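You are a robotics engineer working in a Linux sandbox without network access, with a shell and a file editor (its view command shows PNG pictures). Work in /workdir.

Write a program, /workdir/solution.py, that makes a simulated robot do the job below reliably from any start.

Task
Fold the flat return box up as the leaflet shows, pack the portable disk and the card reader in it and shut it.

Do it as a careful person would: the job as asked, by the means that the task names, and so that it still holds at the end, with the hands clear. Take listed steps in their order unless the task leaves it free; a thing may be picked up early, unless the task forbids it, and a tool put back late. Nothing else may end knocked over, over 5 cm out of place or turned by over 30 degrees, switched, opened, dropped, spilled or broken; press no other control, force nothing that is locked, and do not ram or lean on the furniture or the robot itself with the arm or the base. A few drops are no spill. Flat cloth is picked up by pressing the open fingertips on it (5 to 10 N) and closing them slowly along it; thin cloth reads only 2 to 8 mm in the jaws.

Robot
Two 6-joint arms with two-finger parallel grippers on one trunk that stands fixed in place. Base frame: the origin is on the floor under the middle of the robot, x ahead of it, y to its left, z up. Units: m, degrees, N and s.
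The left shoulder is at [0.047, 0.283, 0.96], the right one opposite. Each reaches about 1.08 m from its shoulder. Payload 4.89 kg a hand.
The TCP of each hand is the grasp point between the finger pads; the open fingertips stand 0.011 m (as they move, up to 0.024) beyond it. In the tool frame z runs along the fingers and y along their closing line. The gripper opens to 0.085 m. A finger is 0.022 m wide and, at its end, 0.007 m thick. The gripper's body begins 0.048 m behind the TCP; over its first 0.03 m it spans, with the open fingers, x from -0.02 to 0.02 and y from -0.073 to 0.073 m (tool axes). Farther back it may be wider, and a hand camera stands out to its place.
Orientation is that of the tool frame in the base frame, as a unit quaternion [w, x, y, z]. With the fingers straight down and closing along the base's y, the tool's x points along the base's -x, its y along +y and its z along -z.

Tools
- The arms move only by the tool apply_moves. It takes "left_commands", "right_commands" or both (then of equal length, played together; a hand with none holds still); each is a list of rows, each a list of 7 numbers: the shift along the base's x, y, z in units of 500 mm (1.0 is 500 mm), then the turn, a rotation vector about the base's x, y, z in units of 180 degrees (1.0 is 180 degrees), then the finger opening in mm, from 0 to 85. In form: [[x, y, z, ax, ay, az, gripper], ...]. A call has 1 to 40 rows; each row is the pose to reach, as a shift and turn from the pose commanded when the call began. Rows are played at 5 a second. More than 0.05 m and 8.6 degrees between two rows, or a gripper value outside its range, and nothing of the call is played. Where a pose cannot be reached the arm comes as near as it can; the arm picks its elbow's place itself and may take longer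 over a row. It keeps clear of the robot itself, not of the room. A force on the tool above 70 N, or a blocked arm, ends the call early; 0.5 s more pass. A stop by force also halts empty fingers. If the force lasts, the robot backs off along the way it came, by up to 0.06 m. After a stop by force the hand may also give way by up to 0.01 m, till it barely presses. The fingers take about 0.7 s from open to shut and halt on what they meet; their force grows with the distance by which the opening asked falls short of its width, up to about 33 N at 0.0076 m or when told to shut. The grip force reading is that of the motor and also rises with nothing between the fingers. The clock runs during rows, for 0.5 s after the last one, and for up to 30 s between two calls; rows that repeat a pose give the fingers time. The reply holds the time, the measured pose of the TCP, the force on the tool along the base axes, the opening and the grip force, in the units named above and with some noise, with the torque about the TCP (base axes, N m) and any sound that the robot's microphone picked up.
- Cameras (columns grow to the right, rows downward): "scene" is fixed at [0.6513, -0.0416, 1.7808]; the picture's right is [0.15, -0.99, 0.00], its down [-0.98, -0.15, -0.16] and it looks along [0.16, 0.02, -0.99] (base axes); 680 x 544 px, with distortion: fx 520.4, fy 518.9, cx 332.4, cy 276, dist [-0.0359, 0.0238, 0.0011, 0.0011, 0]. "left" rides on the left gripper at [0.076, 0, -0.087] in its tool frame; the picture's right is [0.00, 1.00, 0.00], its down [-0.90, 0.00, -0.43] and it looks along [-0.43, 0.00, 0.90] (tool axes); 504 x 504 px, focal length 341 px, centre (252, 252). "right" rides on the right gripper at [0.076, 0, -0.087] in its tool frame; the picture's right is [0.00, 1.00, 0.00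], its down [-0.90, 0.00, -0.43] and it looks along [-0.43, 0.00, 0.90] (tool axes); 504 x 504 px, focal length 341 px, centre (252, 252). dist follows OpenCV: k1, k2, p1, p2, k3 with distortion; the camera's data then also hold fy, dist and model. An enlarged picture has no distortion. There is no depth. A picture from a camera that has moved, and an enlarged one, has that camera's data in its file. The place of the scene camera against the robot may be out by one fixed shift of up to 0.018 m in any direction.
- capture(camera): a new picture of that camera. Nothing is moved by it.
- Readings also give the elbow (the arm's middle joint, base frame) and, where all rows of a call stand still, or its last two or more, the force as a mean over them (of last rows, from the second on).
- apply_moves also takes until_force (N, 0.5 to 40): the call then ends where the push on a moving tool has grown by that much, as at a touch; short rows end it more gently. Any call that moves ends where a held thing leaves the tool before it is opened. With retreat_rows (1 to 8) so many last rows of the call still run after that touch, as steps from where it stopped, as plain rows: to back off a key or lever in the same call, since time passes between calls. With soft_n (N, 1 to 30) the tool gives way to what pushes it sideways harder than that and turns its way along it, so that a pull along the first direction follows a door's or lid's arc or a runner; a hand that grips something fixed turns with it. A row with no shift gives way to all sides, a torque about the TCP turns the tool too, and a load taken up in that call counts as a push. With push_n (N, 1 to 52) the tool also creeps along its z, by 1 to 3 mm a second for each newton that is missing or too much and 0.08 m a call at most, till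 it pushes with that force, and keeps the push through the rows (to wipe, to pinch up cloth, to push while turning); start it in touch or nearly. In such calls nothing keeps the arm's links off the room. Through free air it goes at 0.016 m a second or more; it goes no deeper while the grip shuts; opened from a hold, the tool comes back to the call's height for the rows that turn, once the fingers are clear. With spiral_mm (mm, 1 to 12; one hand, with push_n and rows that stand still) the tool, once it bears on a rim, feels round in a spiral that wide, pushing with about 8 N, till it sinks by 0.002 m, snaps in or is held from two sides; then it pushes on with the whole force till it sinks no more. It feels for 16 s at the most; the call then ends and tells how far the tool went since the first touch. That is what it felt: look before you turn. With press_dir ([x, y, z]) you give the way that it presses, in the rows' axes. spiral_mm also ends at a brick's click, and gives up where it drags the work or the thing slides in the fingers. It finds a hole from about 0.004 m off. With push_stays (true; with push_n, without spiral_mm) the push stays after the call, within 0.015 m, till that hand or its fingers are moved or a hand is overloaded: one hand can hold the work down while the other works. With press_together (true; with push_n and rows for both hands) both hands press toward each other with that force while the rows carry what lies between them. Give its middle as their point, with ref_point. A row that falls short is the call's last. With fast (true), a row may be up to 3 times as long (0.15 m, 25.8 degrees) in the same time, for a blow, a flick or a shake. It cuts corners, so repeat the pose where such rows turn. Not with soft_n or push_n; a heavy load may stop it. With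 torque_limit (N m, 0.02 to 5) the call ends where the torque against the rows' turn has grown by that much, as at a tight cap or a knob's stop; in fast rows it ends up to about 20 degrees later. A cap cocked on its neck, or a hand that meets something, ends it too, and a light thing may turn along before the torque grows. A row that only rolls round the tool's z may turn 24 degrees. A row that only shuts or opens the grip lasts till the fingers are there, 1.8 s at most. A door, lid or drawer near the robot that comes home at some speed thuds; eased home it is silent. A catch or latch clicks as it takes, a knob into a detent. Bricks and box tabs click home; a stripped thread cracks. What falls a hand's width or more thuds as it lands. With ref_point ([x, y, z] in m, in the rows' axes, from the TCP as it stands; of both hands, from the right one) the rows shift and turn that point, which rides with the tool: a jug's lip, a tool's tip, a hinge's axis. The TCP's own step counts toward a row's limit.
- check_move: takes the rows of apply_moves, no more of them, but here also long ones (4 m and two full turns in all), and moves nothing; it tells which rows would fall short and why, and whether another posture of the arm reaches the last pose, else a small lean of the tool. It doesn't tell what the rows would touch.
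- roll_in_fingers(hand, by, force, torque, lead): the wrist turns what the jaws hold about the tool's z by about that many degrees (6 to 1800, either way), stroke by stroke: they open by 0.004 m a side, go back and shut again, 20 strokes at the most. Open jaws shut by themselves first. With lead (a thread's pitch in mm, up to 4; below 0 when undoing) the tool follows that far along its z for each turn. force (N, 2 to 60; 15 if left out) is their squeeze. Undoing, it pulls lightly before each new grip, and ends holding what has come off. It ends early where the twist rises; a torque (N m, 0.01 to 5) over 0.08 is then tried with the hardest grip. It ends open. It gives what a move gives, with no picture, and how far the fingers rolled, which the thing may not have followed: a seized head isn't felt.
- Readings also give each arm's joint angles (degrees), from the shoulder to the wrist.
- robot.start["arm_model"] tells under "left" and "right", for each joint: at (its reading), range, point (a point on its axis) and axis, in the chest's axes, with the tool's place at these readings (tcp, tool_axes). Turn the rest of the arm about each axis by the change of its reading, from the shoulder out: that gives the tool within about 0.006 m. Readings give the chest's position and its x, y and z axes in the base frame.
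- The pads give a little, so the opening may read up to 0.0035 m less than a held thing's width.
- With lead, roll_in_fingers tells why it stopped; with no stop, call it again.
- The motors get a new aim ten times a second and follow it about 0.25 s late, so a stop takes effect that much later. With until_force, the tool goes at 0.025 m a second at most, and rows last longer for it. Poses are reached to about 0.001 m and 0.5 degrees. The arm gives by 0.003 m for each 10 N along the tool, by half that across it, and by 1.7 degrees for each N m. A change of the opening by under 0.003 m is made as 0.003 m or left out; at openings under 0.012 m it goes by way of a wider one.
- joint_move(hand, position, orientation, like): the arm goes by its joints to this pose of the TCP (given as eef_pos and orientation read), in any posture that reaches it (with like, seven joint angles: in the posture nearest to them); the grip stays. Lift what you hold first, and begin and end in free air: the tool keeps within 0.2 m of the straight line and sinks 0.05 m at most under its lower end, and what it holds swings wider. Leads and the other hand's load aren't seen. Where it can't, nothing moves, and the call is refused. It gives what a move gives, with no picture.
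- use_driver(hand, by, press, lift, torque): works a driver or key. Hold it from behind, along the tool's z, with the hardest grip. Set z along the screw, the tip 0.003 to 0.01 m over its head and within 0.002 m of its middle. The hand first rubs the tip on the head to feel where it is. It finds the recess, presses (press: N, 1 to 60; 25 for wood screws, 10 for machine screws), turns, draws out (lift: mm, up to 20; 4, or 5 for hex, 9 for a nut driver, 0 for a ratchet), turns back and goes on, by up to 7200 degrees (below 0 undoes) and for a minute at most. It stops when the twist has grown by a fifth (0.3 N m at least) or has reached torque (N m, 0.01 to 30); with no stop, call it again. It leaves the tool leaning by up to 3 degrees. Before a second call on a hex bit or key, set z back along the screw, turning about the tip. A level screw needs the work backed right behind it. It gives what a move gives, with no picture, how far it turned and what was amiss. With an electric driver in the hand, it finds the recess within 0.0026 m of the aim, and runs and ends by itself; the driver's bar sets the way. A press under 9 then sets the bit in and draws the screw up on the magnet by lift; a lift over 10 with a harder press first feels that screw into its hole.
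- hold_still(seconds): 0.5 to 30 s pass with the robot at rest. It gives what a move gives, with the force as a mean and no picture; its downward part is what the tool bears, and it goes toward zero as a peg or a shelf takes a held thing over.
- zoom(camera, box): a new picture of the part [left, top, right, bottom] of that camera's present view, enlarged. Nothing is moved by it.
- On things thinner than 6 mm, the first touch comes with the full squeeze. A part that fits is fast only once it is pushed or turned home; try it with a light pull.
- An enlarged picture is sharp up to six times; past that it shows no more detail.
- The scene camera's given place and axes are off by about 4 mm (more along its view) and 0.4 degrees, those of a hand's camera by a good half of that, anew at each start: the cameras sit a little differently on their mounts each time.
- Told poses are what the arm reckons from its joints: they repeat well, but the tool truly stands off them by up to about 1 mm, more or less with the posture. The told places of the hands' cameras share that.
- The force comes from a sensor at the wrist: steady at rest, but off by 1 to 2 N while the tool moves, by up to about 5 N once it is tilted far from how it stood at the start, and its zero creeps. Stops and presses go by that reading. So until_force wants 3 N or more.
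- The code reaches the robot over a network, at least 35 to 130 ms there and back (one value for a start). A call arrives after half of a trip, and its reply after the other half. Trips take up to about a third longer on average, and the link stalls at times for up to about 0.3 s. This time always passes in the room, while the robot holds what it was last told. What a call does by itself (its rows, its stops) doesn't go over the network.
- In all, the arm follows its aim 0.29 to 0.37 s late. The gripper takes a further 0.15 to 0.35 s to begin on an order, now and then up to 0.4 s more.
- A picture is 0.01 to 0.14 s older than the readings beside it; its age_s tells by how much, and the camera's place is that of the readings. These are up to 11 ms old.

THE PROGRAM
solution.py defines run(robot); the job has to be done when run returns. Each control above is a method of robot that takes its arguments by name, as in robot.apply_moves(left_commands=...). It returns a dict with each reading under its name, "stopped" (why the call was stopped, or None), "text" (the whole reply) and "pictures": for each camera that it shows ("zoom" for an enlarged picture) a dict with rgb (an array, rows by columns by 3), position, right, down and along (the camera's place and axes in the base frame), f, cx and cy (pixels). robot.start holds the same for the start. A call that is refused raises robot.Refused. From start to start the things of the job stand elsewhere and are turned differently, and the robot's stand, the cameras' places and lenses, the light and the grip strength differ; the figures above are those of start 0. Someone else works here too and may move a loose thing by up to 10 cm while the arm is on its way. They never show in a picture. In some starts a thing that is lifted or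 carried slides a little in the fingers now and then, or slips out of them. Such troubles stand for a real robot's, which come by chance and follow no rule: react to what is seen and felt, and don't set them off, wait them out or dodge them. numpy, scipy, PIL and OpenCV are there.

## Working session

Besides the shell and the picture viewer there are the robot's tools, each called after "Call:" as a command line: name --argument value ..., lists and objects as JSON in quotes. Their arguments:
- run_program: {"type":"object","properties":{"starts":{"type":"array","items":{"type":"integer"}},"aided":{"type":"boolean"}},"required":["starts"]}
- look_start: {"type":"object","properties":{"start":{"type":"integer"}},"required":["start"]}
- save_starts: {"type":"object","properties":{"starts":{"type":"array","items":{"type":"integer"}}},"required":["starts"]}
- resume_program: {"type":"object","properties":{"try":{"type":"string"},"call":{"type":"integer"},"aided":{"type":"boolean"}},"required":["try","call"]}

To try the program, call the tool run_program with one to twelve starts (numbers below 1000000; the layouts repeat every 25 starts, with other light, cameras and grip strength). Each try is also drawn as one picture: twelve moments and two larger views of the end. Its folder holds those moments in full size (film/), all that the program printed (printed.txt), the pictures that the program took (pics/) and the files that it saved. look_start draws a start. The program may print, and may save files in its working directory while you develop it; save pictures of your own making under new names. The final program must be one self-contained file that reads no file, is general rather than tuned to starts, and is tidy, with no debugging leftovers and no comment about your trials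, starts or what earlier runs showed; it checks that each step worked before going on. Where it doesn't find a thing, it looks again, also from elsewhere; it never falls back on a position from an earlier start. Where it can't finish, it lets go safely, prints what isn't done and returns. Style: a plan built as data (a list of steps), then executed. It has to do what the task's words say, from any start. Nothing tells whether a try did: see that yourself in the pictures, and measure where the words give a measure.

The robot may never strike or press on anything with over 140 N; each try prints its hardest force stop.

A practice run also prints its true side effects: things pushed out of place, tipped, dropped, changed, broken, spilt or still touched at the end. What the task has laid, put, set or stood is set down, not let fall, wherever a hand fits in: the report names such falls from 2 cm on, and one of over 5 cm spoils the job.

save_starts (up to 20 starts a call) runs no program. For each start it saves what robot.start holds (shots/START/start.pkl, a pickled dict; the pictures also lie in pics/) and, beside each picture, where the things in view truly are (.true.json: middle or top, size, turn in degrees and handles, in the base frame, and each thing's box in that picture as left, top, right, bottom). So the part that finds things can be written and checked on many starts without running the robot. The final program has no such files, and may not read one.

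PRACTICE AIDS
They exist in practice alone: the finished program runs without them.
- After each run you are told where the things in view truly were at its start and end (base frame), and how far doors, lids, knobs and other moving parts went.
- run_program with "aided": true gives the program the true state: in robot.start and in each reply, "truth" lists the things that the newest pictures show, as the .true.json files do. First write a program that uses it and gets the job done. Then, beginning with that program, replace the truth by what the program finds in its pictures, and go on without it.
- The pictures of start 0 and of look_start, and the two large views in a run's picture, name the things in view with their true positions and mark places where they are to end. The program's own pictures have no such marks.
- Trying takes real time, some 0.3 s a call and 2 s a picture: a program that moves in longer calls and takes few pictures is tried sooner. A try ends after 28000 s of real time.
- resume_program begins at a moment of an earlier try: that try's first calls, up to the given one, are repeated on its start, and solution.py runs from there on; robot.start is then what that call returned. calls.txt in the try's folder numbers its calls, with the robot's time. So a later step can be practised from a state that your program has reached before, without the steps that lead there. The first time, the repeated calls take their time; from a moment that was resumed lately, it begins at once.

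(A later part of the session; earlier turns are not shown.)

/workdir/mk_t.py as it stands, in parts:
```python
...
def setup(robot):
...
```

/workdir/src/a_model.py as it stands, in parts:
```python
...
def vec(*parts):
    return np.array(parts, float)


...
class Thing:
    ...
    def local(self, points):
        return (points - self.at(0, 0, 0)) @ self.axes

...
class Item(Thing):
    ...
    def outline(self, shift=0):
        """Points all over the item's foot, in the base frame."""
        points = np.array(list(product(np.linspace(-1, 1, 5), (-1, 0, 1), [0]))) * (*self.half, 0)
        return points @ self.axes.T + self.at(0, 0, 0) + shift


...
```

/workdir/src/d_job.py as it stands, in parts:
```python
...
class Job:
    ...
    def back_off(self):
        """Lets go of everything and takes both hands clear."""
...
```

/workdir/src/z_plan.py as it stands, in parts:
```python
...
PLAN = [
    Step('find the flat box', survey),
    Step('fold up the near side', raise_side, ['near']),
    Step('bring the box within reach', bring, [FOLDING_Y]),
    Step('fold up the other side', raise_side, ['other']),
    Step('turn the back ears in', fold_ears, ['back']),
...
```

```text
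truly, at the start (base frame, m): flat return box middle [0.812, 0.09, 0.741], turned 1.0 degrees; portable disk middle [0.843, -0.249, 0.748], turned -138.0 degrees; flat return box inside top [0.812, 0.091, 0.743], turned 1.0 degrees; card reader middle [1.024, -0.328, 0.748], turned -61.0 degrees; flat return box left back ear middle [0.692, 0.191, 0.741], turned to 0.0 degrees (shut 90.0, open 0.0); flat return box left lid wing middle [0.702, 0.293, 0.741], turned to 0.0 degrees (shut 90.0, open 0.0); flat return box left side middle [0.693, 0.088, 0.741], turned to 0.0 degrees (shut 90.0, open 0.0); flat return box back wall middle [0.81, 0.193, 0.741], turned to -0.0 degrees (shut 90.0, open 0.0); flat return box lid middle [0.809, 0.291, 0.741], turned to 0.0 degrees (shut 90.0, open 0.0); flat return box left front ear middle [0.695, -0.014, 0.741], turned to -0.0 degrees (shut 90.0, open 0.0); flat return box lid flap middle [0.808, 0.384, 0.741], turned to 0.0 degrees (shut 90.0, open 0.0); flat return box inner wall middle [0.814, -0.073, 0.741], turned to -0.0 degrees (shut 90.0, open 0.0); flat return box front wall middle [0.813, -0.014, 0.741], turned to -0.0 degrees (shut 90.0, open 0.0); flat return box right lid wing middle [0.916, 0.296, 0.741], turned to 0.0 degrees (shut 90.0, open 0.0); flat return box right back ear middle [0.928, 0.194, 0.741], turned to 0.0 degrees (shut 90.0, open 0.0); flat return box wall top middle [0.813, -0.043, 0.741], turned to -0.0 degrees (shut 90.0, open 0.0)
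truly, at the end (base frame, m): flat return box middle [0.769, 0.125, 0.741], turned 0.0 degrees; portable disk middle [0.817, 0.128, 0.751], turned 93.0 degrees; flat return box inside top [0.769, 0.126, 0.743], turned 0.0 degrees; card reader middle [0.745, 0.127, 0.751], turned 91.0 degrees; spindle platter middle [0.828, 0.63, 0.745], turned -90.0 degrees; flat return box left back ear middle [0.706, 0.198, 0.768], turned to 89.6 degrees (shut 90.0, open 0.0); flat return box left front ear middle [0.707, 0.051, 0.768], turned to 89.6 degrees (shut 90.0, open 0.0); flat return box wall top middle [0.769, 0.051, 0.795], turned to 86.8 degrees (shut 90.0, open 0.0); flat return box back wall middle [0.768, 0.202, 0.768], turned to 89.1 degrees (shut 90.0, open 0.0); flat return box front wall middle [0.769, 0.048, 0.768], turned to 89.5 degrees (shut 90.0, open 0.0); flat return box inner wall middle [0.769, 0.055, 0.769], turned to 92.4 degrees (shut 90.0, open 0.0); flat return box lid flap middle [0.769, 0.059, 0.767], turned to 86.9 degrees (shut 90.0, open 0.0)
truly, parts that move: flat return box left back ear turns from 90 (shut) to 0 (open) degrees: 0 at the start, -78.9 to 90.1 on the way, 89.6 at the end; flat return box left lid wing turns from 90 (shut) to 0 (open) degrees: 0 at the start, 0 to 166.6 on the way, 88 at the end; flat return box left side turns from 90 (shut) to 0 (open) degrees: 0 at the start, 0 to 161.7 on the way, 89.6 at the end; flat return box back wall turns from 90 (shut) to 0 (open) degrees: -0 at the start, -0.6 to 90.5 on the way, 89.1 at the end; flat return box lid turns from 90 (shut) to 0 (open) degrees: 0 at the start, -0.2 to 93.1 on the way, 93.1 at the end; flat return box left front ear turns from 90 (shut) to 0 (open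) degrees: -0 at the start, -78.8 to 90.4 on the way, 89.6 at the end; flat return box lid flap turns from 90 (shut) to 0 (open) degrees: 0 at the start, 0 to 128.3 on the way, 86.9 at the end; flat return box inner wall turns from 90 (shut) to 0 (open) degrees: -0 at the start, -0.3 to 125 on the way, 92.4 at the end
Done.

start 8019: the program ran to its end; ended at 742 s after 288 calls; force stops 0; side effects: none; picture: runs/083_start8019/film.png
truly, at the start (base frame, m): flat return box middle [0.755, 0.198, 0.741], turned 22.0 degrees; portable disk middle [0.752, -0.058, 0.748], turned 84.0 degrees; flat return box inside top [0.755, 0.199, 0.743], turned 22.0 degrees; card reader middle [0.96, -0.058, 0.748], turned -71.0 degrees; flat return box lid middle [0.681, 0.385, 0.741], turned to -0.0 degrees (shut 90.0, open 0.0); flat return box back wall middle [0.717, 0.294, 0.741], turned to -0.0 degrees (shut 90.0, open 0.0); flat return box right lid wing middle [0.78, 0.427, 0.741], turned to 0.0 degrees (shut 90.0, open 0.0); flat return box right back ear middle [0.827, 0.336, 0.741], turned to 0.0 degrees (shut 90.0, open 0.0); flat return box left lid wing middle [0.58, 0.348, 0.741], turned to 0.0 degrees (shut 90.0, open 0.0); flat return box lid flap middle [0.647, 0.472, 0.741], turned to 0.0 degrees (shut 90.0, open 0.0); flat return box left back ear middle [0.608, 0.25, 0.741], turned to 0.0 degrees (shut 90.0, open 0.0); flat return box right side middle [0.865, 0.241, 0.741], turned to -0.0 degrees (shut 90.0, open 0.0); flat return box left side middle [0.645, 0.154, 0.741], turned to 0.0 degrees (shut 90.0, open 0.0); flat return box front wall middle [0.793, 0.102, 0.741], turned to -0.0 degrees (shut 90.0, open 0.0); flat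 return box right front ear middle [0.903, 0.146, 0.741], turned to -0.0 degrees (shut 90.0, open 0.0); flat return box left front ear middle [0.683, 0.059, 0.741], turned to -0.0 degrees (shut 90.0, open 0.0)
truly, at the end (base frame, m): flat return box middle [0.744, 0.125, 0.741], turned 0.0 degrees; portable disk middle [0.792, 0.127, 0.751], turned -88.0 degrees; flat return box inside top [0.744, 0.127, 0.743], turned 0.0 degrees; card reader middle [0.72, 0.128, 0.751], turned -90.0 degrees; laser pickup middle [0.678, 0.75, 0.745], turned -80.0 degrees; flat return box left back ear middle [0.681, 0.198, 0.768], turned to 89.7 degrees (shut 90.0, open 0.0); spindle platter middle [0.778, 0.73, 0.745], turned -90.0 degrees; flat return box left front ear middle [0.682, 0.051, 0.768], turned to 89.6 degrees (shut 90.0, open 0.0); flat return box wall top middle [0.744, 0.051, 0.795], turned to 88.1 degrees (shut 90.0, open 0.0); flat return box back wall middle [0.744, 0.201, 0.768], turned to 90.1 degrees (shut 90.0, open 0.0); flat return box front wall middle [0.744, 0.048, 0.768], turned to 89.5 degrees (shut 90.0, open 0.0); flat return box inner wall middle [0.744, 0.055, 0.769], turned to 91.1 degrees (shut 90.0, open 0.0); flat return box lid flap middle [0.744, 0.059, 0.767], turned to 88.4 degrees (shut 90.0, open 0.0); flat return box left lid wing middle [0.656, 0.127, 0.772], turned to 88.0 degrees (shut 90.0, open 0.0); flat return box left side middle [0.652, 0.125, 0.768], turned to 89.5 degrees (shut 90.0, open 0.0); flat return box right back ear middle [0.806, 0.198, 0.768], turned to 89.7 degrees (shut 90.0, open 0.0)
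truly, parts that move: flat return box lid turns from 90 (shut) to 0 (open) degrees: -0 at the start, -0.2 to 91.8 on the way, 91.8 at the end; flat return box back wall turns from 90 (shut) to 0 (open) degrees: -0 at the start, -1 to 90.5 on the way, 90.1 at the end; flat return box right lid wing turns from 90 (shut) to 0 (open) degrees: 0 at the start, 0 to 166.1 on the way, 88 at the end; flat return box right back ear turns from 90 (shut) to 0 (open) degrees: 0 at the start, -77.6 to 90.1 on the way, 89.7 at the end; flat return box left lid wing turns from 90 (shut) to 0 (open) degrees: 0 at the start, 0 to 167.5 on the way, 88 at the end; flat return box lid flap turns from 90 (shut) to 0 (open) degrees: 0 at the start, 0 to 130.6 on the way, 88.4 at the end; flat return box left back ear turns from 90 (shut) to 0 (open) degrees: 0 at the start, -78.8 to 90.1 on the way, 89.7 at the end; flat return box right side turns from 90 (shut) to 0 (open) degrees: -0 at the start, -0 to 161.2 on the way, 89.5 at the end
Done.

start 8023: the program ran to its end; ended at 722 s after 278 calls; force stops 0; side effects: none; picture: runs/083_start8023/film.png
truly, at the start (base frame, m): flat return box middle [0.78, 0.157, 0.741], turned 17.0 degrees; portable disk middle [0.759, -0.179, 0.748], turned -176.0 degrees; flat return box inside top [0.779, 0.159, 0.743], turned 17.0 degrees; card reader middle [1.009, -0.125, 0.748], turned -66.0 degrees; flat return box lid middle [0.72, 0.349, 0.741], turned to 0.0 degrees (shut 90.0, open 0.0); flat return box left lid wing middle [0.616, 0.32, 0.741], turned to 0.0 degrees (shut 90.0, open 0.0); flat return box lid flap middle [0.692, 0.438, 0.741], turned to 0.0 degrees (shut 90.0, open 0.0); flat return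 box back wall middle [0.749, 0.256, 0.741], turned to -0.0 degrees (shut 90.0, open 0.0); flat return box left back ear middle [0.636, 0.22, 0.741], turned to 0.0 degrees (shut 90.0, open 0.0); flat return box right lid wing middle [0.821, 0.384, 0.741], turned to 0.0 degrees (shut 90.0, open 0.0); flat return box right back ear middle [0.862, 0.29, 0.741], turned to 0.0 degrees (shut 90.0, open 0.0); flat return box left side middle [0.667, 0.122, 0.741], turned to 0.0 degrees (shut 90.0, open 0.0); flat return box left front ear middle [0.698, 0.024, 0.741], turned to -0.0 degrees (shut 90.0, open 0.0); flat return box right side middle [0.892, 0.192, 0.741], turned to 0.0 degrees (shut 90.0, open 0.0); flat return box inner wall middle [0.828, 0.002, 0.741], turned to -0.0 degrees (shut 90.0, open 0.0); flat return box wall top middle [0.819, 0.03, 0.741], turned to -0.0 degrees (shut 90.0, open 0.0)
truly, at the end (base frame, m): flat return box middle [0.744, 0.125, 0.741], turned 0.0 degrees; portable disk middle [0.791, 0.128, 0.751], turned 95.0 degrees; flat return box inside top [0.744, 0.126, 0.743], turned 0.0 degrees; card reader middle [0.718, 0.127, 0.751], turned -90.0 degrees; flat return box left back ear middle [0.681, 0.198, 0.768], turned to 89.6 degrees (shut 90.0, open 0.0); flat return box left front ear middle [0.681, 0.051, 0.768], turned to 89.6 degrees (shut 90.0, open 0.0); flat return box wall top middle [0.744, 0.051, 0.795], turned to 87.5 degrees (shut 90.0, open 0.0); flat return box back wall middle [0.743, 0.201, 0.768], turned to 89.9 degrees (shut 90.0, open 0.0); flat return box front wall middle [0.744, 0.048, 0.768], turned to 89.5 degrees (shut 90.0, open 0.0); flat return box inner wall middle [0.744, 0.055, 0.769], turned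 to 91.7 degrees (shut 90.0, open 0.0); flat return box lid flap middle [0.744, 0.058, 0.769], turned to 88.8 degrees (shut 90.0, open 0.0); flat return box left lid wing middle [0.656, 0.127, 0.773], turned to 88.0 degrees (shut 90.0, open 0.0); flat return box left side middle [0.652, 0.124, 0.768], turned to 89.4 degrees (shut 90.0, open 0.0)
truly, parts that move: flat return box lid turns from 90 (shut) to 0 (open) degrees: 0 at the start, -0.2 to 91.4 on the way, 91.4 at the end; flat return box left lid wing turns from 90 (shut) to 0 (open) degrees: 0 at the start, 0 to 167 on the way, 88 at the end; flat return box lid flap turns from 90 (shut) to 0 (open) degrees: 0 at the start, 0 to 129 on the way, 88.8 at the end; flat return box back wall turns from 90 (shut) to 0 (open) degrees: -0 at the start, -1.1 to 90.5 on the way, 89.9 at the end; flat return box left back ear turns from 90 (shut) to 0 (open) degrees: 0 at the start, -78.9 to 90.1 on the way, 89.6 at the end; flat return box right lid wing turns from 90 (shut) to 0 (open) degrees: 0 at the start, 0 to 167.8 on the way, 88 at the end; flat return box right back ear turns from 90 (shut) to 0 (open) degrees: 0 at the start, -78.2 to 90.1 on the way, 89.6 at the end; flat return box left side turns from 90 (shut) to 0 (open) degrees: 0 at the start, 0 to 161.7 on the way, 89.4 at the end
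Done.
```

```bash
cd /workdir && cp solution.py solution_083.py && rm -rf src_083 && cp -r src src_083 && ls runs/083_start8000/film | tail -4; cat chk_shut.py | head -20; python3 - <<'EOF'
import glob
from PIL import Image
fs=[sorted(glob.glob(d+'/film/*'))[-1] for d in sorted(glob.glob('runs/083_*'))]
print(fs[0],Image.open(fs[0]).size, Image.open('runs/083_start8000/film.png').size)
EOF
```

```text
08_351s.png
09_490s.png
10_608s.png
11_726s.png
import glob,json,sys
from PIL import Image
exec(''.join(open(f).read() for f in sorted(glob.glob('src/*.py'))))
np.set_printoptions(precision=1,suppress=True,linewidth=200)
def load(f,cam,mounts):
    d=json.load(open(f[:-4]+'.json')); d['rgb']=np.array(Image.open(f).convert('RGB')); return View(cam,d,mounts)
files=[sorted(glob.glob(r+'/pics/*right.png'))[-1] for r in sorted(glob.glob('runs/06[26]_*'))]+['runs/066_start3022/pics/328_right.png']
for f in files:
    m={c:np.zeros(6) for c in MOUNT_DOUBT}; v=load(f,'right',m)
    box=Thing('box','card',blank_panels(),CARD); box.floor=740
    for k in box.angles: box.angles[k]=89
    box.angles.update({'back wall':89,'lid':91,'inner wall':92})
    box.pose=vec(v.position[0]+76,v.position[1]+110,0)
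    r=fit([v],box,[p for p in box.panels if not p.endswith('ear')],10,doubt=(10,10,10/3),hinges=['back wall','flap','left wing','lid','right wing'])
    print(f[5:18],f[-13:-10],f'{r.share:.2f}',r.doubt,box.pose,vec(*[box.angles[h] for h in('back wall','lid','flap','left wing','right wing')]),fitting_angles([v],box,'lid',np.arange(0,96,2.)))
runs/083_start6023/film/11_705s.png (640, 400) (1280, 1000)
```

View /workdir/runs/083_start6023/film.png

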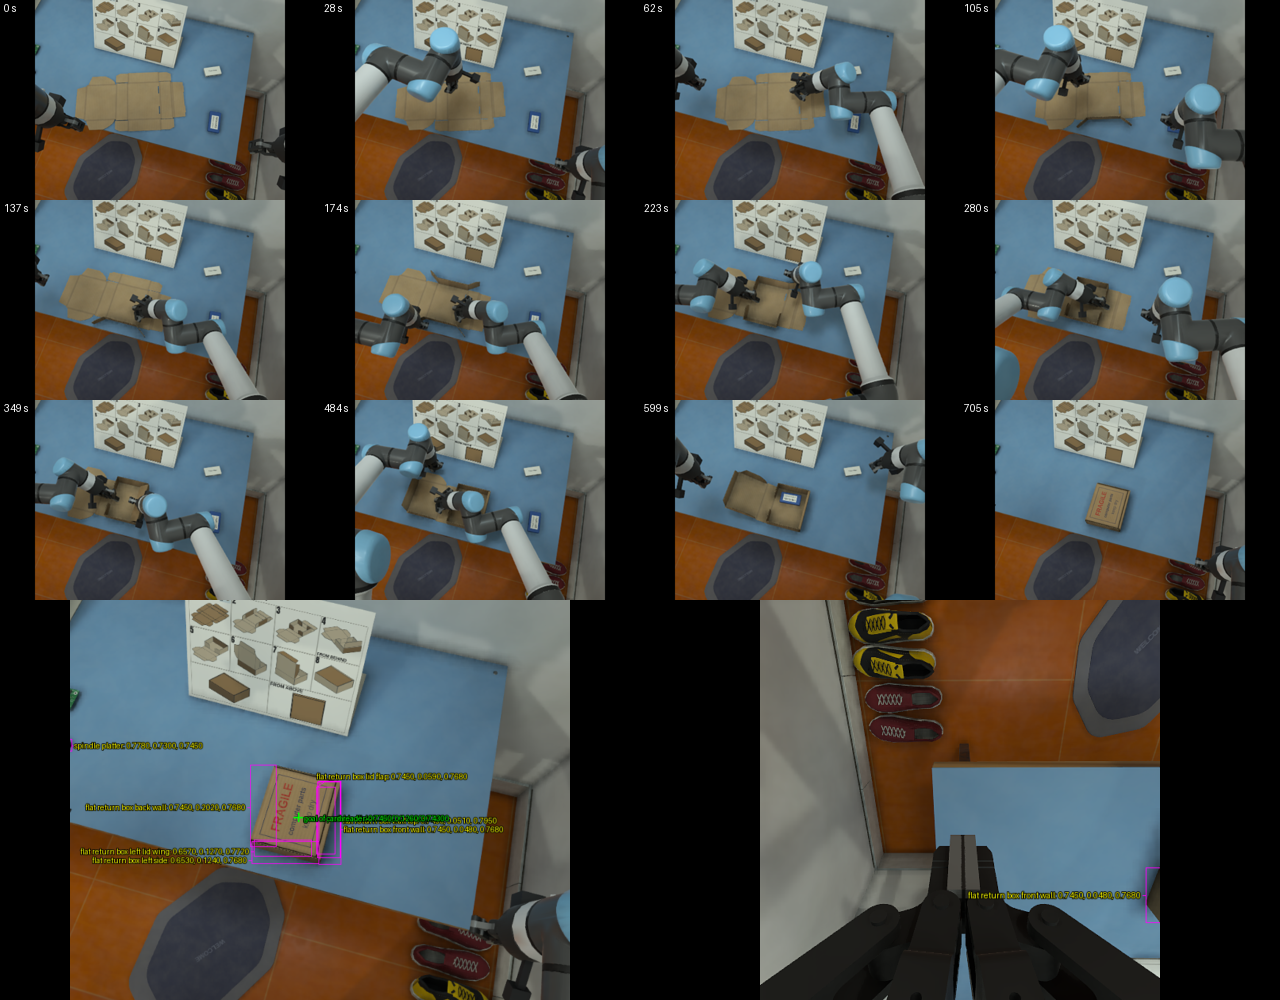

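```bash
cd /workdir && cat > t9.py <<'EOF'
def run(robot):
    job=setup(robot); it=job.items['card reader']; it.pose=vec(1052,-68,-69)
    disk=job.items['portable disk']; disk.pose=vec(791,129,96); disk.place=job.box.local(disk.outline())
    for step in PLAN[-2:]:
        step.action(job,*step.arguments); print('did',step.name)
    job.back_off()
EOF
python3 mk_t.py t9.py; python3 - <<'EOF'
import glob
from PIL import Image
ds=sorted(glob.glob('runs/083_*'))
S=Image.new('RGB',(1280,960))
for i,d in enumerate(ds):
    im=Image.open(d+'/film.png').crop((70,600,570,1000)).resize((320,256))
    im=Image.open(sorted(glob.glob(d+'/film/*'))[-1]).crop((120,80,520,400)).resize((320,256))
    S.paste(im,(i%4*320,i//4*256))
S.crop((0,0,1280,768)).save('v/ends083.png')
EOF
```

```text
(no output)
```

Call:
resume_program --try "076_start6023" --call 252

```text
start 6023: the program ran to its end; ended at 814 s after 53 calls; force stops 0; side effects: none; picture: runs/084_start6023/film.png
truly, at the start (base frame, m): flat return box middle [0.78, 0.157, 0.741], turned 17.0 degrees; portable disk middle [0.759, -0.179, 0.748], turned -176.0 degrees; flat return box inside top [0.779, 0.159, 0.743], turned 17.0 degrees; card reader middle [1.009, -0.125, 0.748], turned -66.0 degrees; flat return box left lid wing middle [0.616, 0.32, 0.741], turned to 0.0 degrees (shut 90.0, open 0.0); flat return box left back ear middle [0.636, 0.22, 0.741], turned to 0.0 degrees (shut 90.0, open 0.0); flat return box lid middle [0.72, 0.349, 0.741], turned to 0.0 degrees (shut 90.0, open 0.0); flat return box lid flap middle [0.692, 0.438, 0.741], turned to 0.0 degrees (shut 90.0, open 0.0); flat return box back wall middle [0.749, 0.256, 0.741], turned to -0.0 degrees (shut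 90.0, open 0.0); flat return box left side middle [0.667, 0.122, 0.741], turned to 0.0 degrees (shut 90.0, open 0.0); flat return box right lid wing middle [0.821, 0.384, 0.741], turned to 0.0 degrees (shut 90.0, open 0.0)
truly, at the end (base frame, m): flat return box middle [0.744, 0.124, 0.741], turned 1.0 degrees; portable disk middle [0.791, 0.129, 0.751], turned 96.0 degrees; flat return box inside top [0.744, 0.126, 0.743], turned 1.0 degrees; card reader middle [0.72, 0.125, 0.751], turned 90.0 degrees; flat return box left back ear middle [0.681, 0.197, 0.768], turned to 89.6 degrees (shut 90.0, open 0.0); flat return box left front ear middle [0.682, 0.05, 0.768], turned to 89.6 degrees (shut 90.0, open 0.0); spindle platter middle [0.778, 0.73, 0.745], turned -90.0 degrees; flat return box wall top middle [0.745, 0.051, 0.795], turned to 87.4 degrees (shut 90.0, open 0.0); flat return box back wall middle [0.743, 0.201, 0.768], turned to 89.9 degrees (shut 90.0, open 0.0); flat return box front wall middle [0.745, 0.048, 0.768], turned to 89.5 degrees (shut 90.0, open 0.0); flat return box inner wall middle [0.744, 0.055, 0.769], turned to 91.9 degrees (shut 90.0, open 0.0); flat return box lid flap middle [0.744, 0.058, 0.768], turned to 88.4 degrees (shut 90.0, open 0.0); flat return box left lid wing middle [0.656, 0.126, 0.772], turned to 88.1 degrees (shut 90.0, open 0.0); flat return box left side middle [0.652, 0.124, 0.768], turned to 89.7 degrees (shut 90.0, open 0.0); flat return box right back ear middle [0.806, 0.198, 0.768], turned to 89.6 degrees (shut 90.0, open 0.0)
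truly, parts that move: flat return box left lid wing turns from 90 (shut) to 0 (open) degrees: 0 at the start, 0 to 88.1 on the way, 88.1 at the end; flat return box left back ear turns from 90 (shut) to 0 (open) degrees: 0 at the start, 0 to 90.1 on the way, 89.6 at the end; flat return box lid turns from 90 (shut) to 0 (open) degrees: 0 at the start, -0.1 to 91.8 on the way, 91.8 at the end; flat return box lid flap turns from 90 (shut) to 0 (open) degrees: 0 at the start, 0 to 94.6 on the way, 88.4 at the end; flat return box back wall turns from 90 (shut) to 0 (open) degrees: -0 at the start, -0 to 90.5 on the way, 89.9 at the end; flat return box left side turns from 90 (shut) to 0 (open) degrees: 0 at the start, 0 to 89.8 on the way, 89.7 at the end; flat return box right lid wing turns from 90 (shut) to 0 (open) degrees: 0 at the start, 0 to 88 on the way, 88 at the end; flat return box wall top turns from 90 (shut) to 0 (open) degrees: 87.6 at the start, 87.4 to 87.6 on the way, 87.4 at the end
     [1025.8  -76.1  750.9] F [-0.4 -1.2  0.1] elbow 44.8 162.8 False
     [1022.5  -69.1  751. ] F [-0.2 -2.1 -0.1] elbow 45.2 163.2 False
     [ 962.8 -178.7  751.8] F [1.6 1.1 5.2] elbow 64.6 -164.1 False
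did pack the card reader
did shut the box
```

View /workdir/v/ends083.png

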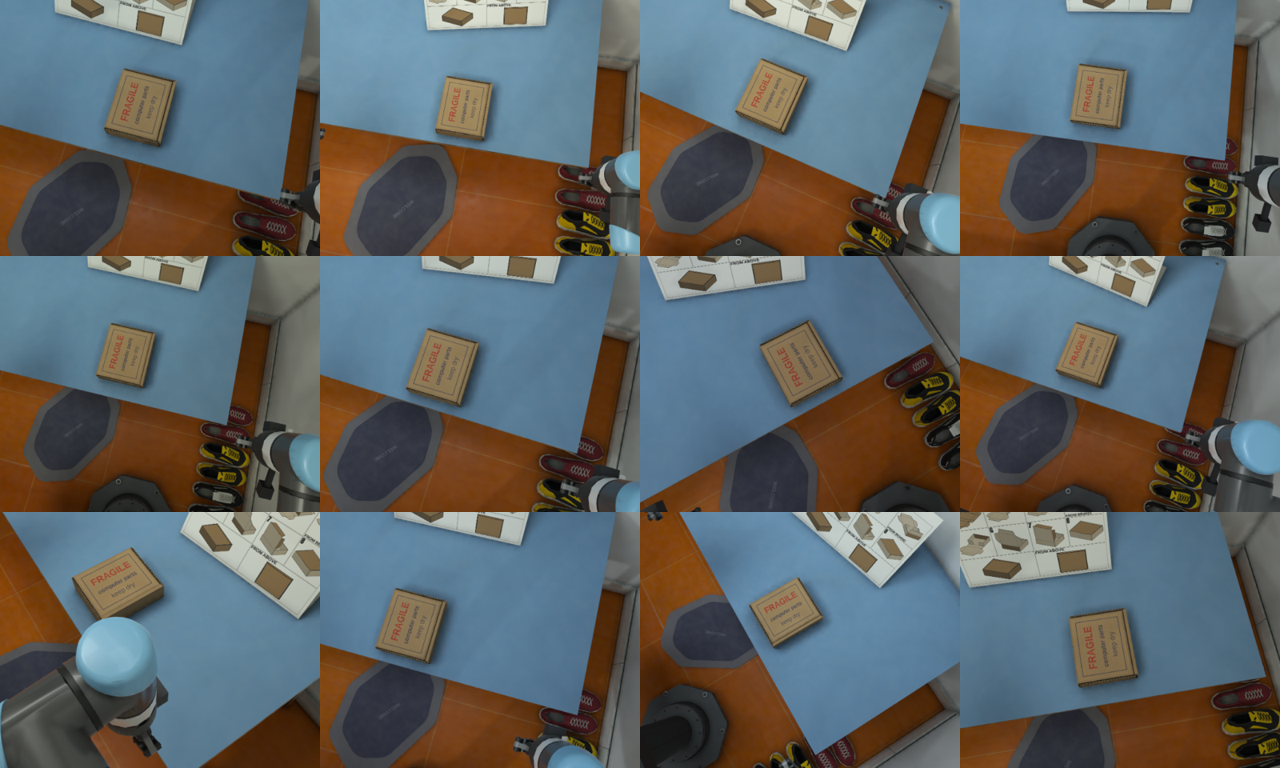

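```bash
cd /workdir && python3 build.py final && cmp solution.py solution_083.py && echo same
```

```text
same
```

Call:
run_program --starts '[8001,8004,8006,8008,8010,8011,8013,8015,8017,8018,8021,8022]'

```text
start 8001: the program ran to its end; ended at 705 s after 271 calls; force stops 0; side effects: none; picture: runs/085_start8001/film.png
truly, at the start (base frame, m): flat return box middle [0.786, 0.054, 0.741], turned -22.0 degrees; portable disk middle [0.771, -0.181, 0.748], turned -24.0 degrees; flat return box inside top [0.787, 0.055, 0.743], turned -22.0 degrees; card reader middle [0.995, -0.183, 0.748], turned -131.0 degrees; flat return box left side middle [0.677, 0.098, 0.741], turned to -0.0 degrees (shut 90.0, open 0.0); flat return box left back ear middle [0.715, 0.193, 0.741], turned to 0.0 degrees (shut 90.0, open 0.0); flat return box left front ear middle [0.638, 0.003, 0.741], turned to -0.0 degrees (shut 90.0, open 0.0); flat return box left lid wing middle [0.763, 0.283, 0.741], turned to 0.0 degrees (shut 90.0, open 0.0); flat return box back wall middle [0.825, 0.149, 0.741], turned to -0.0 degrees (shut 90.0, open 0.0); flat return box front wall middle [0.748, -0.042, 0.741], turned to -0.0 degrees (shut 90.0, open 0.0); flat return box lid middle [0.862, 0.24, 0.741], turned to 0.0 degrees (shut 90.0, open 0.0); flat return box wall top middle [0.736, -0.07, 0.741], turned to -0.0 degrees (shut 90.0, open 0.0); flat return box inner wall middle [0.725, -0.097, 0.741], turned to -0.0 degrees (shut 90.0, open 0.0); flat return box right side middle [0.896, 0.009, 0.741], turned to -0.0 degrees (shut 90.0, open 0.0); flat return box right back ear middle [0.934, 0.104, 0.741], turned to 0.0 degrees (shut 90.0, open 0.0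); flat return box lid flap middle [0.896, 0.327, 0.741], turned to 0.0 degrees (shut 90.0, open 0.0)
truly, at the end (base frame, m): flat return box middle [0.768, 0.125, 0.741], turned 0.0 degrees; portable disk middle [0.817, 0.127, 0.751], turned -87.0 degrees; flat return box inside top [0.768, 0.127, 0.743], turned 0.0 degrees; card reader middle [0.745, 0.126, 0.751], turned -90.0 degrees; flat return box left back ear middle [0.706, 0.199, 0.768], turned to 89.8 degrees (shut 90.0, open 0.0); flat return box left front ear middle [0.706, 0.052, 0.768], turned to 89.6 degrees (shut 90.0, open 0.0); flat return box wall top middle [0.768, 0.052, 0.795], turned to 86.2 degrees (shut 90.0, open 0.0); flat return box back wall middle [0.768, 0.202, 0.768], turned to 90.3 degrees (shut 90.0, open 0.0); spindle platter middle [0.828, 0.73, 0.745], turned -90.0 degrees; flat return box front wall middle [0.768, 0.049, 0.768], turned to 89.5 degrees (shut 90.0, open 0.0); flat return box inner wall middle [0.768, 0.056, 0.769], turned to 93.0 degrees (shut 90.0, open 0.0); flat return box lid flap middle [0.768, 0.059, 0.767], turned to 88.4 degrees (shut 90.0, open 0.0); flat return box left lid wing middle [0.68, 0.128, 0.772], turned to 88.0 degrees (shut 90.0, open 0.0)
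truly, parts that move: flat return box left side turns from 90 (shut) to 0 (open) degrees: -0 at the start, -0 to 161.9 on the way, 89.5 at the end; flat return box left back ear turns from 90 (shut) to 0 (open) degrees: 0 at the start, -78.9 to 90.1 on the way, 89.8 at the end; flat return box left front ear turns from 90 (shut) to 0 (open) degrees: -0 at the start, -78.9 to 90.2 on the way, 89.6 at the end; flat return box left lid wing turns from 90 (shut) to 0 (open) degrees: 0 at the start, 0 to 165.9 on the way, 88 at the end; flat return box back wall turns from 90 (shut) to 0 (open) degrees: -0 at the start, -1.1 to 90.5 on the way, 90.3 at the end; flat return box front wall turns from 90 (shut) to 0 (open) degrees: -0 at the start, -0 to 90.5 on the way, 89.5 at the end; flat return box lid turns from 90 (shut) to 0 (open) degrees: 0 at the start, -0.2 to 91.8 on the way, 91.8 at the end; flat return box wall top turns from 90 (shut) to 0 (open) degrees: -0 at the start, -0 to 87.7 on the way, 86.2 at the end
Done.

start 8004: the program ran to its end; ended at 722 s after 278 calls; force stops 0; side effects: none; picture: runs/085_start8004/film.png
truly, at the start (base frame, m): flat return box middle [0.823, 0.153, 0.741], turned 41.0 degrees; portable disk middle [0.842, -0.132, 0.748], turned -28.0 degrees; flat return box inside top [0.822, 0.154, 0.743], turned 41.0 degrees; card reader middle [1.021, -0.198, 0.748], turned -165.0 degrees; flat return box left lid wing middle [0.608, 0.237, 0.741], turned to 0.0 degrees (shut 90.0, open 0.0); flat return box lid middle [0.691, 0.305, 0.741], turned to -0.0 degrees (shut 90.0, open 0.0); flat return box lid flap middle [0.63, 0.375, 0.741], turned to 0.0 degrees (shut 90.0, open 0.0); flat return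 box left back ear middle [0.667, 0.153, 0.741], turned to 0.0 degrees (shut 90.0, open 0.0); flat return box back wall middle [0.755, 0.231, 0.741], turned to -0.0 degrees (shut 90.0, open 0.0); flat return box right lid wing middle [0.77, 0.377, 0.741], turned to 0.0 degrees (shut 90.0, open 0.0); flat return box right back ear middle [0.845, 0.307, 0.741], turned to 0.0 degrees (shut 90.0, open 0.0); flat return box left side middle [0.734, 0.075, 0.741], turned to 0.0 degrees (shut 90.0, open 0.0); flat return box right side middle [0.912, 0.23, 0.741], turned to -0.0 degrees (shut 90.0, open 0.0); flat return box left front ear middle [0.801, -0.002, 0.741], turned to -0.0 degrees (shut 90.0, open 0.0); flat return box front wall middle [0.891, 0.075, 0.741], turned to -0.0 degrees (shut 90.0, open 0.0); flat return box wall top middle [0.91, 0.052, 0.741], turned to -0.0 degrees (shut 90.0, open 0.0)
truly, at the end (base frame, m): flat return box middle [0.77, 0.125, 0.741], turned 0.0 degrees; portable disk middle [0.817, 0.128, 0.751], turned -86.0 degrees; flat return box inside top [0.77, 0.127, 0.743], turned 0.0 degrees; card reader middle [0.746, 0.128, 0.751], turned -90.0 degrees; laser pickup middle [0.728, 0.75, 0.745], turned -80.0 degrees; flat return box left back ear middle [0.707, 0.199, 0.768], turned to 89.6 degrees (shut 90.0, open 0.0); flat return box left front ear middle [0.707, 0.052, 0.768], turned to 89.6 degrees (shut 90.0, open 0.0); flat return box wall top middle [0.77, 0.052, 0.795], turned to 88.9 degrees (shut 90.0, open 0.0); flat return box back wall middle [0.77, 0.202, 0.768], turned to 89.4 degrees (shut 90.0, open 0.0); spindle platter middle [0.828, 0.73, 0.745], turned -90.0 degrees; flat return box front wall middle [0.77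, 0.049, 0.768], turned to 89.5 degrees (shut 90.0, open 0.0); flat return box inner wall middle [0.77, 0.056, 0.769], turned to 90.4 degrees (shut 90.0, open 0.0); flat return box lid flap middle [0.77, 0.059, 0.77], turned to 88.6 degrees (shut 90.0, open 0.0); flat return box left lid wing middle [0.682, 0.128, 0.773], turned to 88.0 degrees (shut 90.0, open 0.0)
truly, parts that move: flat return box left lid wing turns from 90 (shut) to 0 (open) degrees: 0 at the start, 0 to 167.8 on the way, 88 at the end; flat return box lid turns from 90 (shut) to 0 (open) degrees: -0 at the start, -0.2 to 91.5 on the way, 91.5 at the end; flat return box lid flap turns from 90 (shut) to 0 (open) degrees: 0 at the start, 0 to 130.4 on the way, 88.6 at the end; flat return box left back ear turns from 90 (shut) to 0 (open) degrees: 0 at the start, -78.8 to 90.1 on the way, 89.6 at the end; flat return box back wall turns from 90 (shut) to 0 (open) degrees: -0 at the start, -1.1 to 90.5 on the way, 89.4 at the end; flat return box right lid wing turns from 90 (shut) to 0 (open) degrees: 0 at the start, 0 to 166 on the way, 88 at the end; flat return box right back ear turns from 90 (shut) to 0 (open) degrees: 0 at the start, -77.7 to 90.1 on the way, 89.6 at the end; flat return box left side turns from 90 (shut) to 0 (open) degrees: 0 at the start, 0 to 161.5 on the way, 89.3 at the end
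Done.

start 8006: the program ran to its end; ended at 706 s after 274 calls; force stops 0; side effects: none; picture: runs/085_start8006/film.png
truly, at the start (base frame, m): flat return box middle [0.74, 0.161, 0.741], turned 12.0 degrees; portable disk middle [0.684, -0.104, 0.748], turned -57.0 degrees; flat return box inside top [0.74, 0.163, 0.743], turned 12.0 degrees; card reader middle [0.814, -0.102, 0.748], turned -121.0 degrees; flat return box left lid wing middle [0.591, 0.337, 0.741], turned to 0.0 degrees (shut 90.0, open 0.0); flat return box lid middle [0.697, 0.357, 0.741], turned to -0.0 degrees (shut 90.0, open 0.0); flat return box left back ear middle [0.603, 0.236, 0.741], turned to 0.0 degrees (shut 90.0, open 0.0); flat return box back wall middle [0.718, 0.262, 0.741], turned to -0.0 degrees (shut 90.0, open 0.0); flat return box lid flap middle [0.676, 0.449, 0.741], turned to 0.0 degrees (shut 90.0, open 0.0); flat return box right lid wing middle [0.801, 0.384, 0.741], turned to 0.0 degrees (shut 90.0, open 0.0); flat return box left side middle [0.625, 0.135, 0.741], turned to 0.0 degrees (shut 90.0, open 0.0); flat return box right back ear middle [0.833, 0.287, 0.741], turned to 0.0 degrees (shut 90.0, open 0.0); flat return box right side middle [0.856, 0.187, 0.741], turned to -0.0 degrees (shut 90.0, open 0.0); flat return box inner wall middle [0.775, 0.002, 0.741], turned to -0.0 degrees (shut 90.0, open 0.0); flat return box left front ear middle [0.647, 0.035, 0.741], turned to -0.0 degrees (shut 90.0, open 0.0); flat return box front wall middle [0.763, 0.06, 0.741], turned to -0.0 degrees (shut 90.0, open 0.0)
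truly, at the end (base frame, m): flat return box middle [0.743, 0.123, 0.741], turned 0.0 degrees; portable disk middle [0.792, 0.126, 0.751], turned -87.0 degrees; flat return box inside top [0.743, 0.124, 0.743], turned 0.0 degrees; card reader middle [0.719, 0.126, 0.751], turned 90.0 degrees; laser pickup middle [0.678, 0.75, 0.745], turned -80.0 degrees; flat return box left back ear middle [0.681, 0.196, 0.768], turned to 89.6 degrees (shut 90.0, open 0.0); flat return box left front ear middle [0.681, 0.049, 0.768], turned to 89.6 degrees (shut 90.0, open 0.0); spindle platter middle [0.778, 0.73, 0.745], turned -90.0 degrees; flat return box wall top middle [0.743, 0.049, 0.795], turned to 88.2 degrees (shut 90.0, open 0.0); flat return box back wall middle [0.743, 0.2, 0.768], turned to 89.7 degrees (shut 90.0, open 0.0); flat return box front wall middle [0.743, 0.046, 0.768], turned to 89.5 degrees (shut 90.0, open 0.0); flat return box inner wall middle [0.743, 0.053, 0.769], turned to 91.0 degrees (shut 90.0, open 0.0); flat return box lid flap middle [0.743, 0.057, 0.768], turned to 88.2 degrees (shut 90.0, open 0.0); flat return box left lid wing middle [0.655, 0.125, 0.772], turned to 88.0 degrees (shut 90.0, open 0.0); flat return box left side middle [0.651, 0.123, 0.768], turned to 89.7 degrees (shut 90.0, open 0.0)
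truly, parts that move: flat return box left lid wing turns from 90 (shut) to 0 (open) degrees: 0 at the start, 0 to 165 on the way, 88 at the end; flat return box lid turns from 90 (shut) to 0 (open) degrees: -0 at the start, -0.2 to 91.9 on the way, 91.9 at the end; flat return box left back ear turns from 90 (shut) to 0 (open) degrees: 0 at the start, -78.8 to 90.1 on the way, 89.6 at the end; flat return box back wall turns from 90 (shut) to 0 (open) degrees: -0 at the start, -1.1 to 90.5 on the way, 89.7 at the end; flat return box lid flap turns from 90 (shut) to 0 (open) degrees: 0 at the start, 0 to 128.9 on the way, 88.2 at the end; flat return box right lid wing turns from 90 (shut) to 0 (open) degrees: 0 at the start, 0 to 167.9 on the way, 88.1 at the end; flat return box left side turns from 90 (shut) to 0 (open) degrees: 0 at the start, 0 to 161.8 on the way, 89.7 at the end; flat return box right back ear turns from 90 (shut) to 0 (open) degrees: 0 at the start, -78.3 to 90.1 on the way, 89.6 at the end
Done.

start 8008: the program ran to its end; ended at 722 s after 285 calls; force stops 0; side effects: none; picture: runs/085_start8008/film.png
truly, at the start (base frame, m): flat return box middle [0.81, 0.241, 0.741], turned -148.0 degrees; portable disk middle [0.782, -0.096, 0.748], turned -90.0 degrees; flat return box inside top [0.811, 0.24, 0.743], turned -148.0 degrees; card reader middle [0.915, -0.113, 0.748], turned -31.0 degrees; flat return box right front ear middle [0.656, 0.265, 0.741], turned to -0.0 degrees (shut 90.0, open 0.0); flat return box inner wall middle [0.724, 0.379, 0.741], turned to -0.0 degrees (shut 90.0, open 0.0); flat return box wall top middle [0.74, 0.354, 0.741], turned to -0.0 degrees (shut 90.0, open 0.0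); flat return box front wall middle [0.755, 0.329, 0.741], turned to -0.0 degrees (shut 90.0, open 0.0); flat return box right side middle [0.71, 0.178, 0.741], turned to -0.0 degrees (shut 90.0, open 0.0); flat return box left front ear middle [0.856, 0.391, 0.741], turned to -0.0 degrees (shut 90.0, open 0.0); flat return box right back ear middle [0.765, 0.092, 0.741], turned to 0.0 degrees (shut 90.0, open 0.0); flat return box back wall middle [0.865, 0.154, 0.741], turned to -0.0 degrees (shut 90.0, open 0.0); flat return box left side middle [0.91, 0.304, 0.741], turned to -0.0 degrees (shut 90.0, open 0.0)
truly, at the end (base frame, m): flat return box middle [0.768, 0.124, 0.741], turned 0.0 degrees; portable disk middle [0.815, 0.127, 0.751], turned -84.0 degrees; flat return box inside top [0.768, 0.125, 0.743], turned 0.0 degrees; card reader middle [0.744, 0.127, 0.751], turned 90.0 degrees; flat return box left back ear middle [0.706, 0.197, 0.768], turned to 89.7 degrees (shut 90.0, open 0.0); flat return box left front ear middle [0.705, 0.051, 0.768], turned to 89.6 degrees (shut 90.0, open 0.0); flat return box wall top middle [0.768, 0.05, 0.795], turned to 86.4 degrees (shut 90.0, open 0.0); flat return box back wall middle [0.768, 0.2, 0.768], turned to 90.2 degrees (shut 90.0, open 0.0); flat return box front wall middle [0.767, 0.047, 0.768], turned to 89.5 degrees (shut 90.0, open 0.0); flat return box inner wall middle [0.768, 0.054, 0.769], turned to 92.8 degrees (shut 90.0, open 0.0); flat return box lid flap middle [0.768, 0.057, 0.768], turned to 88.8 degrees (shut 90.0, open 0.0)
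truly, parts that move: flat return box right front ear turns from 90 (shut) to 0 (open) degrees: -0 at the start, -78.4 to 90.6 on the way, 89.6 at the end; flat return box inner wall turns from 90 (shut) to 0 (open) degrees: -0 at the start, -0.3 to 125 on the way, 92.8 at the end; flat return box wall top turns from 90 (shut) to 0 (open) degrees: -0 at the start, -0 to 87.8 on the way, 86.4 at the end; flat return box front wall turns from 90 (shut) to 0 (open) degrees: -0 at the start, -0 to 90.5 on the way, 89.5 at the end; flat return box right side turns from 90 (shut) to 0 (open) degrees: -0 at the start, -0 to 161.2 on the way, 89.4 at the end; flat return box left front ear turns from 90 (shut) to 0 (open) degrees: -0 at the start, -78.8 to 90.4 on the way, 89.6 at the end; flat return box right back ear turns from 90 (shut) to 0 (open) degrees: 0 at the start, -74 to 90.1 on the way, 89.8 at the end; flat return box back wall turns from 90 (shut) to 0 (open) degrees: -0 at the start, -0.9 to 90.5 on the way, 90.2 at the end
Done.

start 8010: the program ran to its end; ended at 706 s after 272 calls; force stops 0; side effects: none; picture: runs/085_start8010/film.png
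truly, at the start (base frame, m): flat return box middle [0.845, 0.191, 0.741], turned 14.0 degrees; portable disk middle [0.672, -0.184, 0.748], turned -106.0 degrees; flat return box inside top [0.844, 0.192, 0.743], turned 14.0 degrees; card reader middle [0.808, -0.078, 0.748], turned -69.0 degrees; flat return box left back ear middle [0.705, 0.262, 0.741], turned to 0.0 degrees (shut 90.0, open 0.0); flat return box left lid wing middle [0.691, 0.363, 0.741], turned to 0.0 degrees (shut 90.0, open 0.0); flat return box left side middle [0.73, 0.162, 0.741], turned to 0.0 degrees (shut 90.0, open 0.0); flat return box back wall middle [0.82, 0.291, 0.741], turned to -0.0 degrees (shut 90.0, open 0.0); flat return box lid middle [0.796, 0.386, 0.741], turned to 0.0 degrees (shut 90.0, open 0.0); flat return box left front ear middle [0.755, 0.063, 0.741], turned to -0.0 degrees (shut 90.0, open 0.0); flat return box lid flap middle [0.773, 0.477, 0.741], turned to 0.0 degrees (shut 90.0, open 0.0); flat return box front wall middle [0.87, 0.091, 0.741], turned to -0.0 degrees (shut 90.0, open 0.0); flat return box right back ear middle [0.934, 0.319, 0.741], turned to 0.0 degrees (shut 90.0, open 0.0); flat return box right lid wing middle [0.899, 0.415, 0.741], turned to 0.0 degrees (shut 90.0, open 0.0); flat return box wall top middle [0.877, 0.062, 0.741], turned to -0.0 degrees (shut 90.0, open 0.0); flat return box right side middle [0.959, 0.219, 0.741], turned to 0.0 degrees (shut 90.0, open 0.0)
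truly, at the end (base frame, m): flat return box middle [0.74, 0.126, 0.741], turned 0.0 degrees; portable disk middle [0.788, 0.129, 0.751], turned 96.0 degrees; flat return box inside top [0.74, 0.128, 0.743], turned 0.0 degrees; card reader middle [0.717, 0.129, 0.751], turned -90.0 degrees; flat return box left back ear middle [0.678, 0.2, 0.768], turned to 89.8 degrees (shut 90.0, open 0.0); flat return box left front ear middle [0.678, 0.053, 0.768], turned to 89.6 degrees (shut 90.0, open 0.0); flat return box wall top middle [0.74, 0.052, 0.795], turned to 88.4 degrees (shut 90.0, open 0.0); flat return box back wall middle [0.741, 0.202, 0.768], turned to 90.3 degrees (shut 90.0, open 0.0); flat return box front wall middle [0.74, 0.049, 0.768], turned to 89.5 degrees (shut 90.0, open 0.0); flat return box inner wall middle [0.74, 0.056, 0.769], turned to 90.8 degrees (shut 90.0, open 0.0); flat return box lid flap middle [0.74, 0.06, 0.769], turned to 89.3 degrees (shut 90.0, open 0.0); flat return box left lid wing middle [0.653, 0.128, 0.773], turned to 88.1 degrees (shut 90.0, open 0.0); flat return box left side middle [0.649, 0.126, 0.768], turned to 89.8 degrees (shut 90.0, open 0.0); flat return box right back ear middle [0.803, 0.199, 0.768], turned to 89.8 degrees (shut 90.0, open 0.0)
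truly, parts that move: flat return box left back ear turns from 90 (shut) to 0 (open) degrees: 0 at the start, -78.9 to 90.1 on the way, 89.8 at the end; flat return box left lid wing turns from 90 (shut) to 0 (open) degrees: 0 at the start, 0 to 165.1 on the way, 88.1 at the end; flat return box left side turns from 90 (shut) to 0 (open) degrees: 0 at the start, 0 to 161.5 on the way, 89.8 at the end; flat return box back wall turns from 90 (shut) to 0 (open) degrees: -0 at the start, -0.9 to 90.5 on the way, 90.3 at the end; flat return box lid turns from 90 (shut) to 0 (open) degrees: 0 at the start, -0.2 to 90.9 on the way, 90.9 at the end; flat return box left front ear turns from 90 (shut) to 0 (open) degrees: -0 at the start, -78.9 to 90.6 on the way, 89.6 at the end; flat return box lid flap turns from 90 (shut) to 0 (open) degrees: 0 at the start, 0 to 130.8 on the way, 89.3 at the end; flat return box front wall turns from 90 (shut) to 0 (open) degrees: -0 at the start, -0 to 90.6 on the way, 89.5 at the end
Done.

start 8011: the program ran to its end; ended at 706 s after 274 calls; force stops 0; side effects: none; picture: runs/085_start8011/film.png
truly, at the start (base frame, m): flat return box middle [0.77, -0.013, 0.741], turned -2.0 degrees; portable disk middle [0.711, -0.26, 0.748], turned 134.0 degrees; flat return box inside top [0.77, -0.011, 0.743], turned -2.0 degrees; card reader middle [0.895, -0.246, 0.748], turned 51.0 degrees; flat return box left lid wing middle [0.669, 0.195, 0.741], turned to 0.0 degrees (shut 90.0, open 0.0); flat return box left back ear middle [0.655, 0.093, 0.741], turned to 0.0 degrees (shut 90.0, open 0.0); flat return box left side middle [0.651, -0.009, 0.741], turned to 0.0 degrees (shut 90.0, open 0.0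); flat return box lid middle [0.776, 0.188, 0.741], turned to 0.0 degrees (shut 90.0, open 0.0); flat return box back wall middle [0.773, 0.09, 0.741], turned to -0.0 degrees (shut 90.0, open 0.0); flat return box left front ear middle [0.648, -0.112, 0.741], turned to -0.0 degrees (shut 90.0, open 0.0); flat return box lid flap middle [0.779, 0.282, 0.741], turned to 0.0 degrees (shut 90.0, open 0.0); flat return box inner wall middle [0.764, -0.175, 0.741], turned to -0.0 degrees (shut 90.0, open 0.0); flat return box wall top middle [0.765, -0.146, 0.741], turned to -0.0 degrees (shut 90.0, open 0.0); flat return box front wall middle [0.766, -0.116, 0.741], turned to -0.0 degrees (shut 90.0, open 0.0)
truly, at the end (base frame, m): flat return box middle [0.74, 0.123, 0.741], turned -1.0 degrees; portable disk middle [0.788, 0.125, 0.751], turned 92.0 degrees; flat return box inside top [0.74, 0.124, 0.743], turned -1.0 degrees; card reader middle [0.716, 0.125, 0.751], turned -91.0 degrees; laser pickup middle [0.678, 0.65, 0.745], turned -80.0 degrees; spindle platter middle [0.778, 0.63, 0.745], turned -90.0 degrees; flat return box left back ear middle [0.679, 0.197, 0.768], turned to 89.8 degrees (shut 90.0, open 0.0); flat return box left front ear middle [0.677, 0.05, 0.768], turned to 89.6 degrees (shut 90.0, open 0.0); flat return box wall top middle [0.74, 0.049, 0.795], turned to 87.4 degrees (shut 90.0, open 0.0); flat return box back wall middle [0.741, 0.199, 0.768], turned to 90.3 degrees (shut 90.0, open 0.0); flat return box front wall middle [0.74, 0.046, 0.768], turned to 89.5 degrees (shut 90.0, open 0.0); flat return box inner wall middle [0.74, 0.053, 0.769], turned to 91.8 degrees (shut 90.0, open 0.0); flat return box lid flap middle [0.74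, 0.056, 0.769], turned to 89.1 degrees (shut 90.0, open 0.0); flat return box left lid wing middle [0.653, 0.125, 0.772], turned to 88.0 degrees (shut 90.0, open 0.0); flat return box left side middle [0.649, 0.124, 0.768], turned to 89.6 degrees (shut 90.0, open 0.0)
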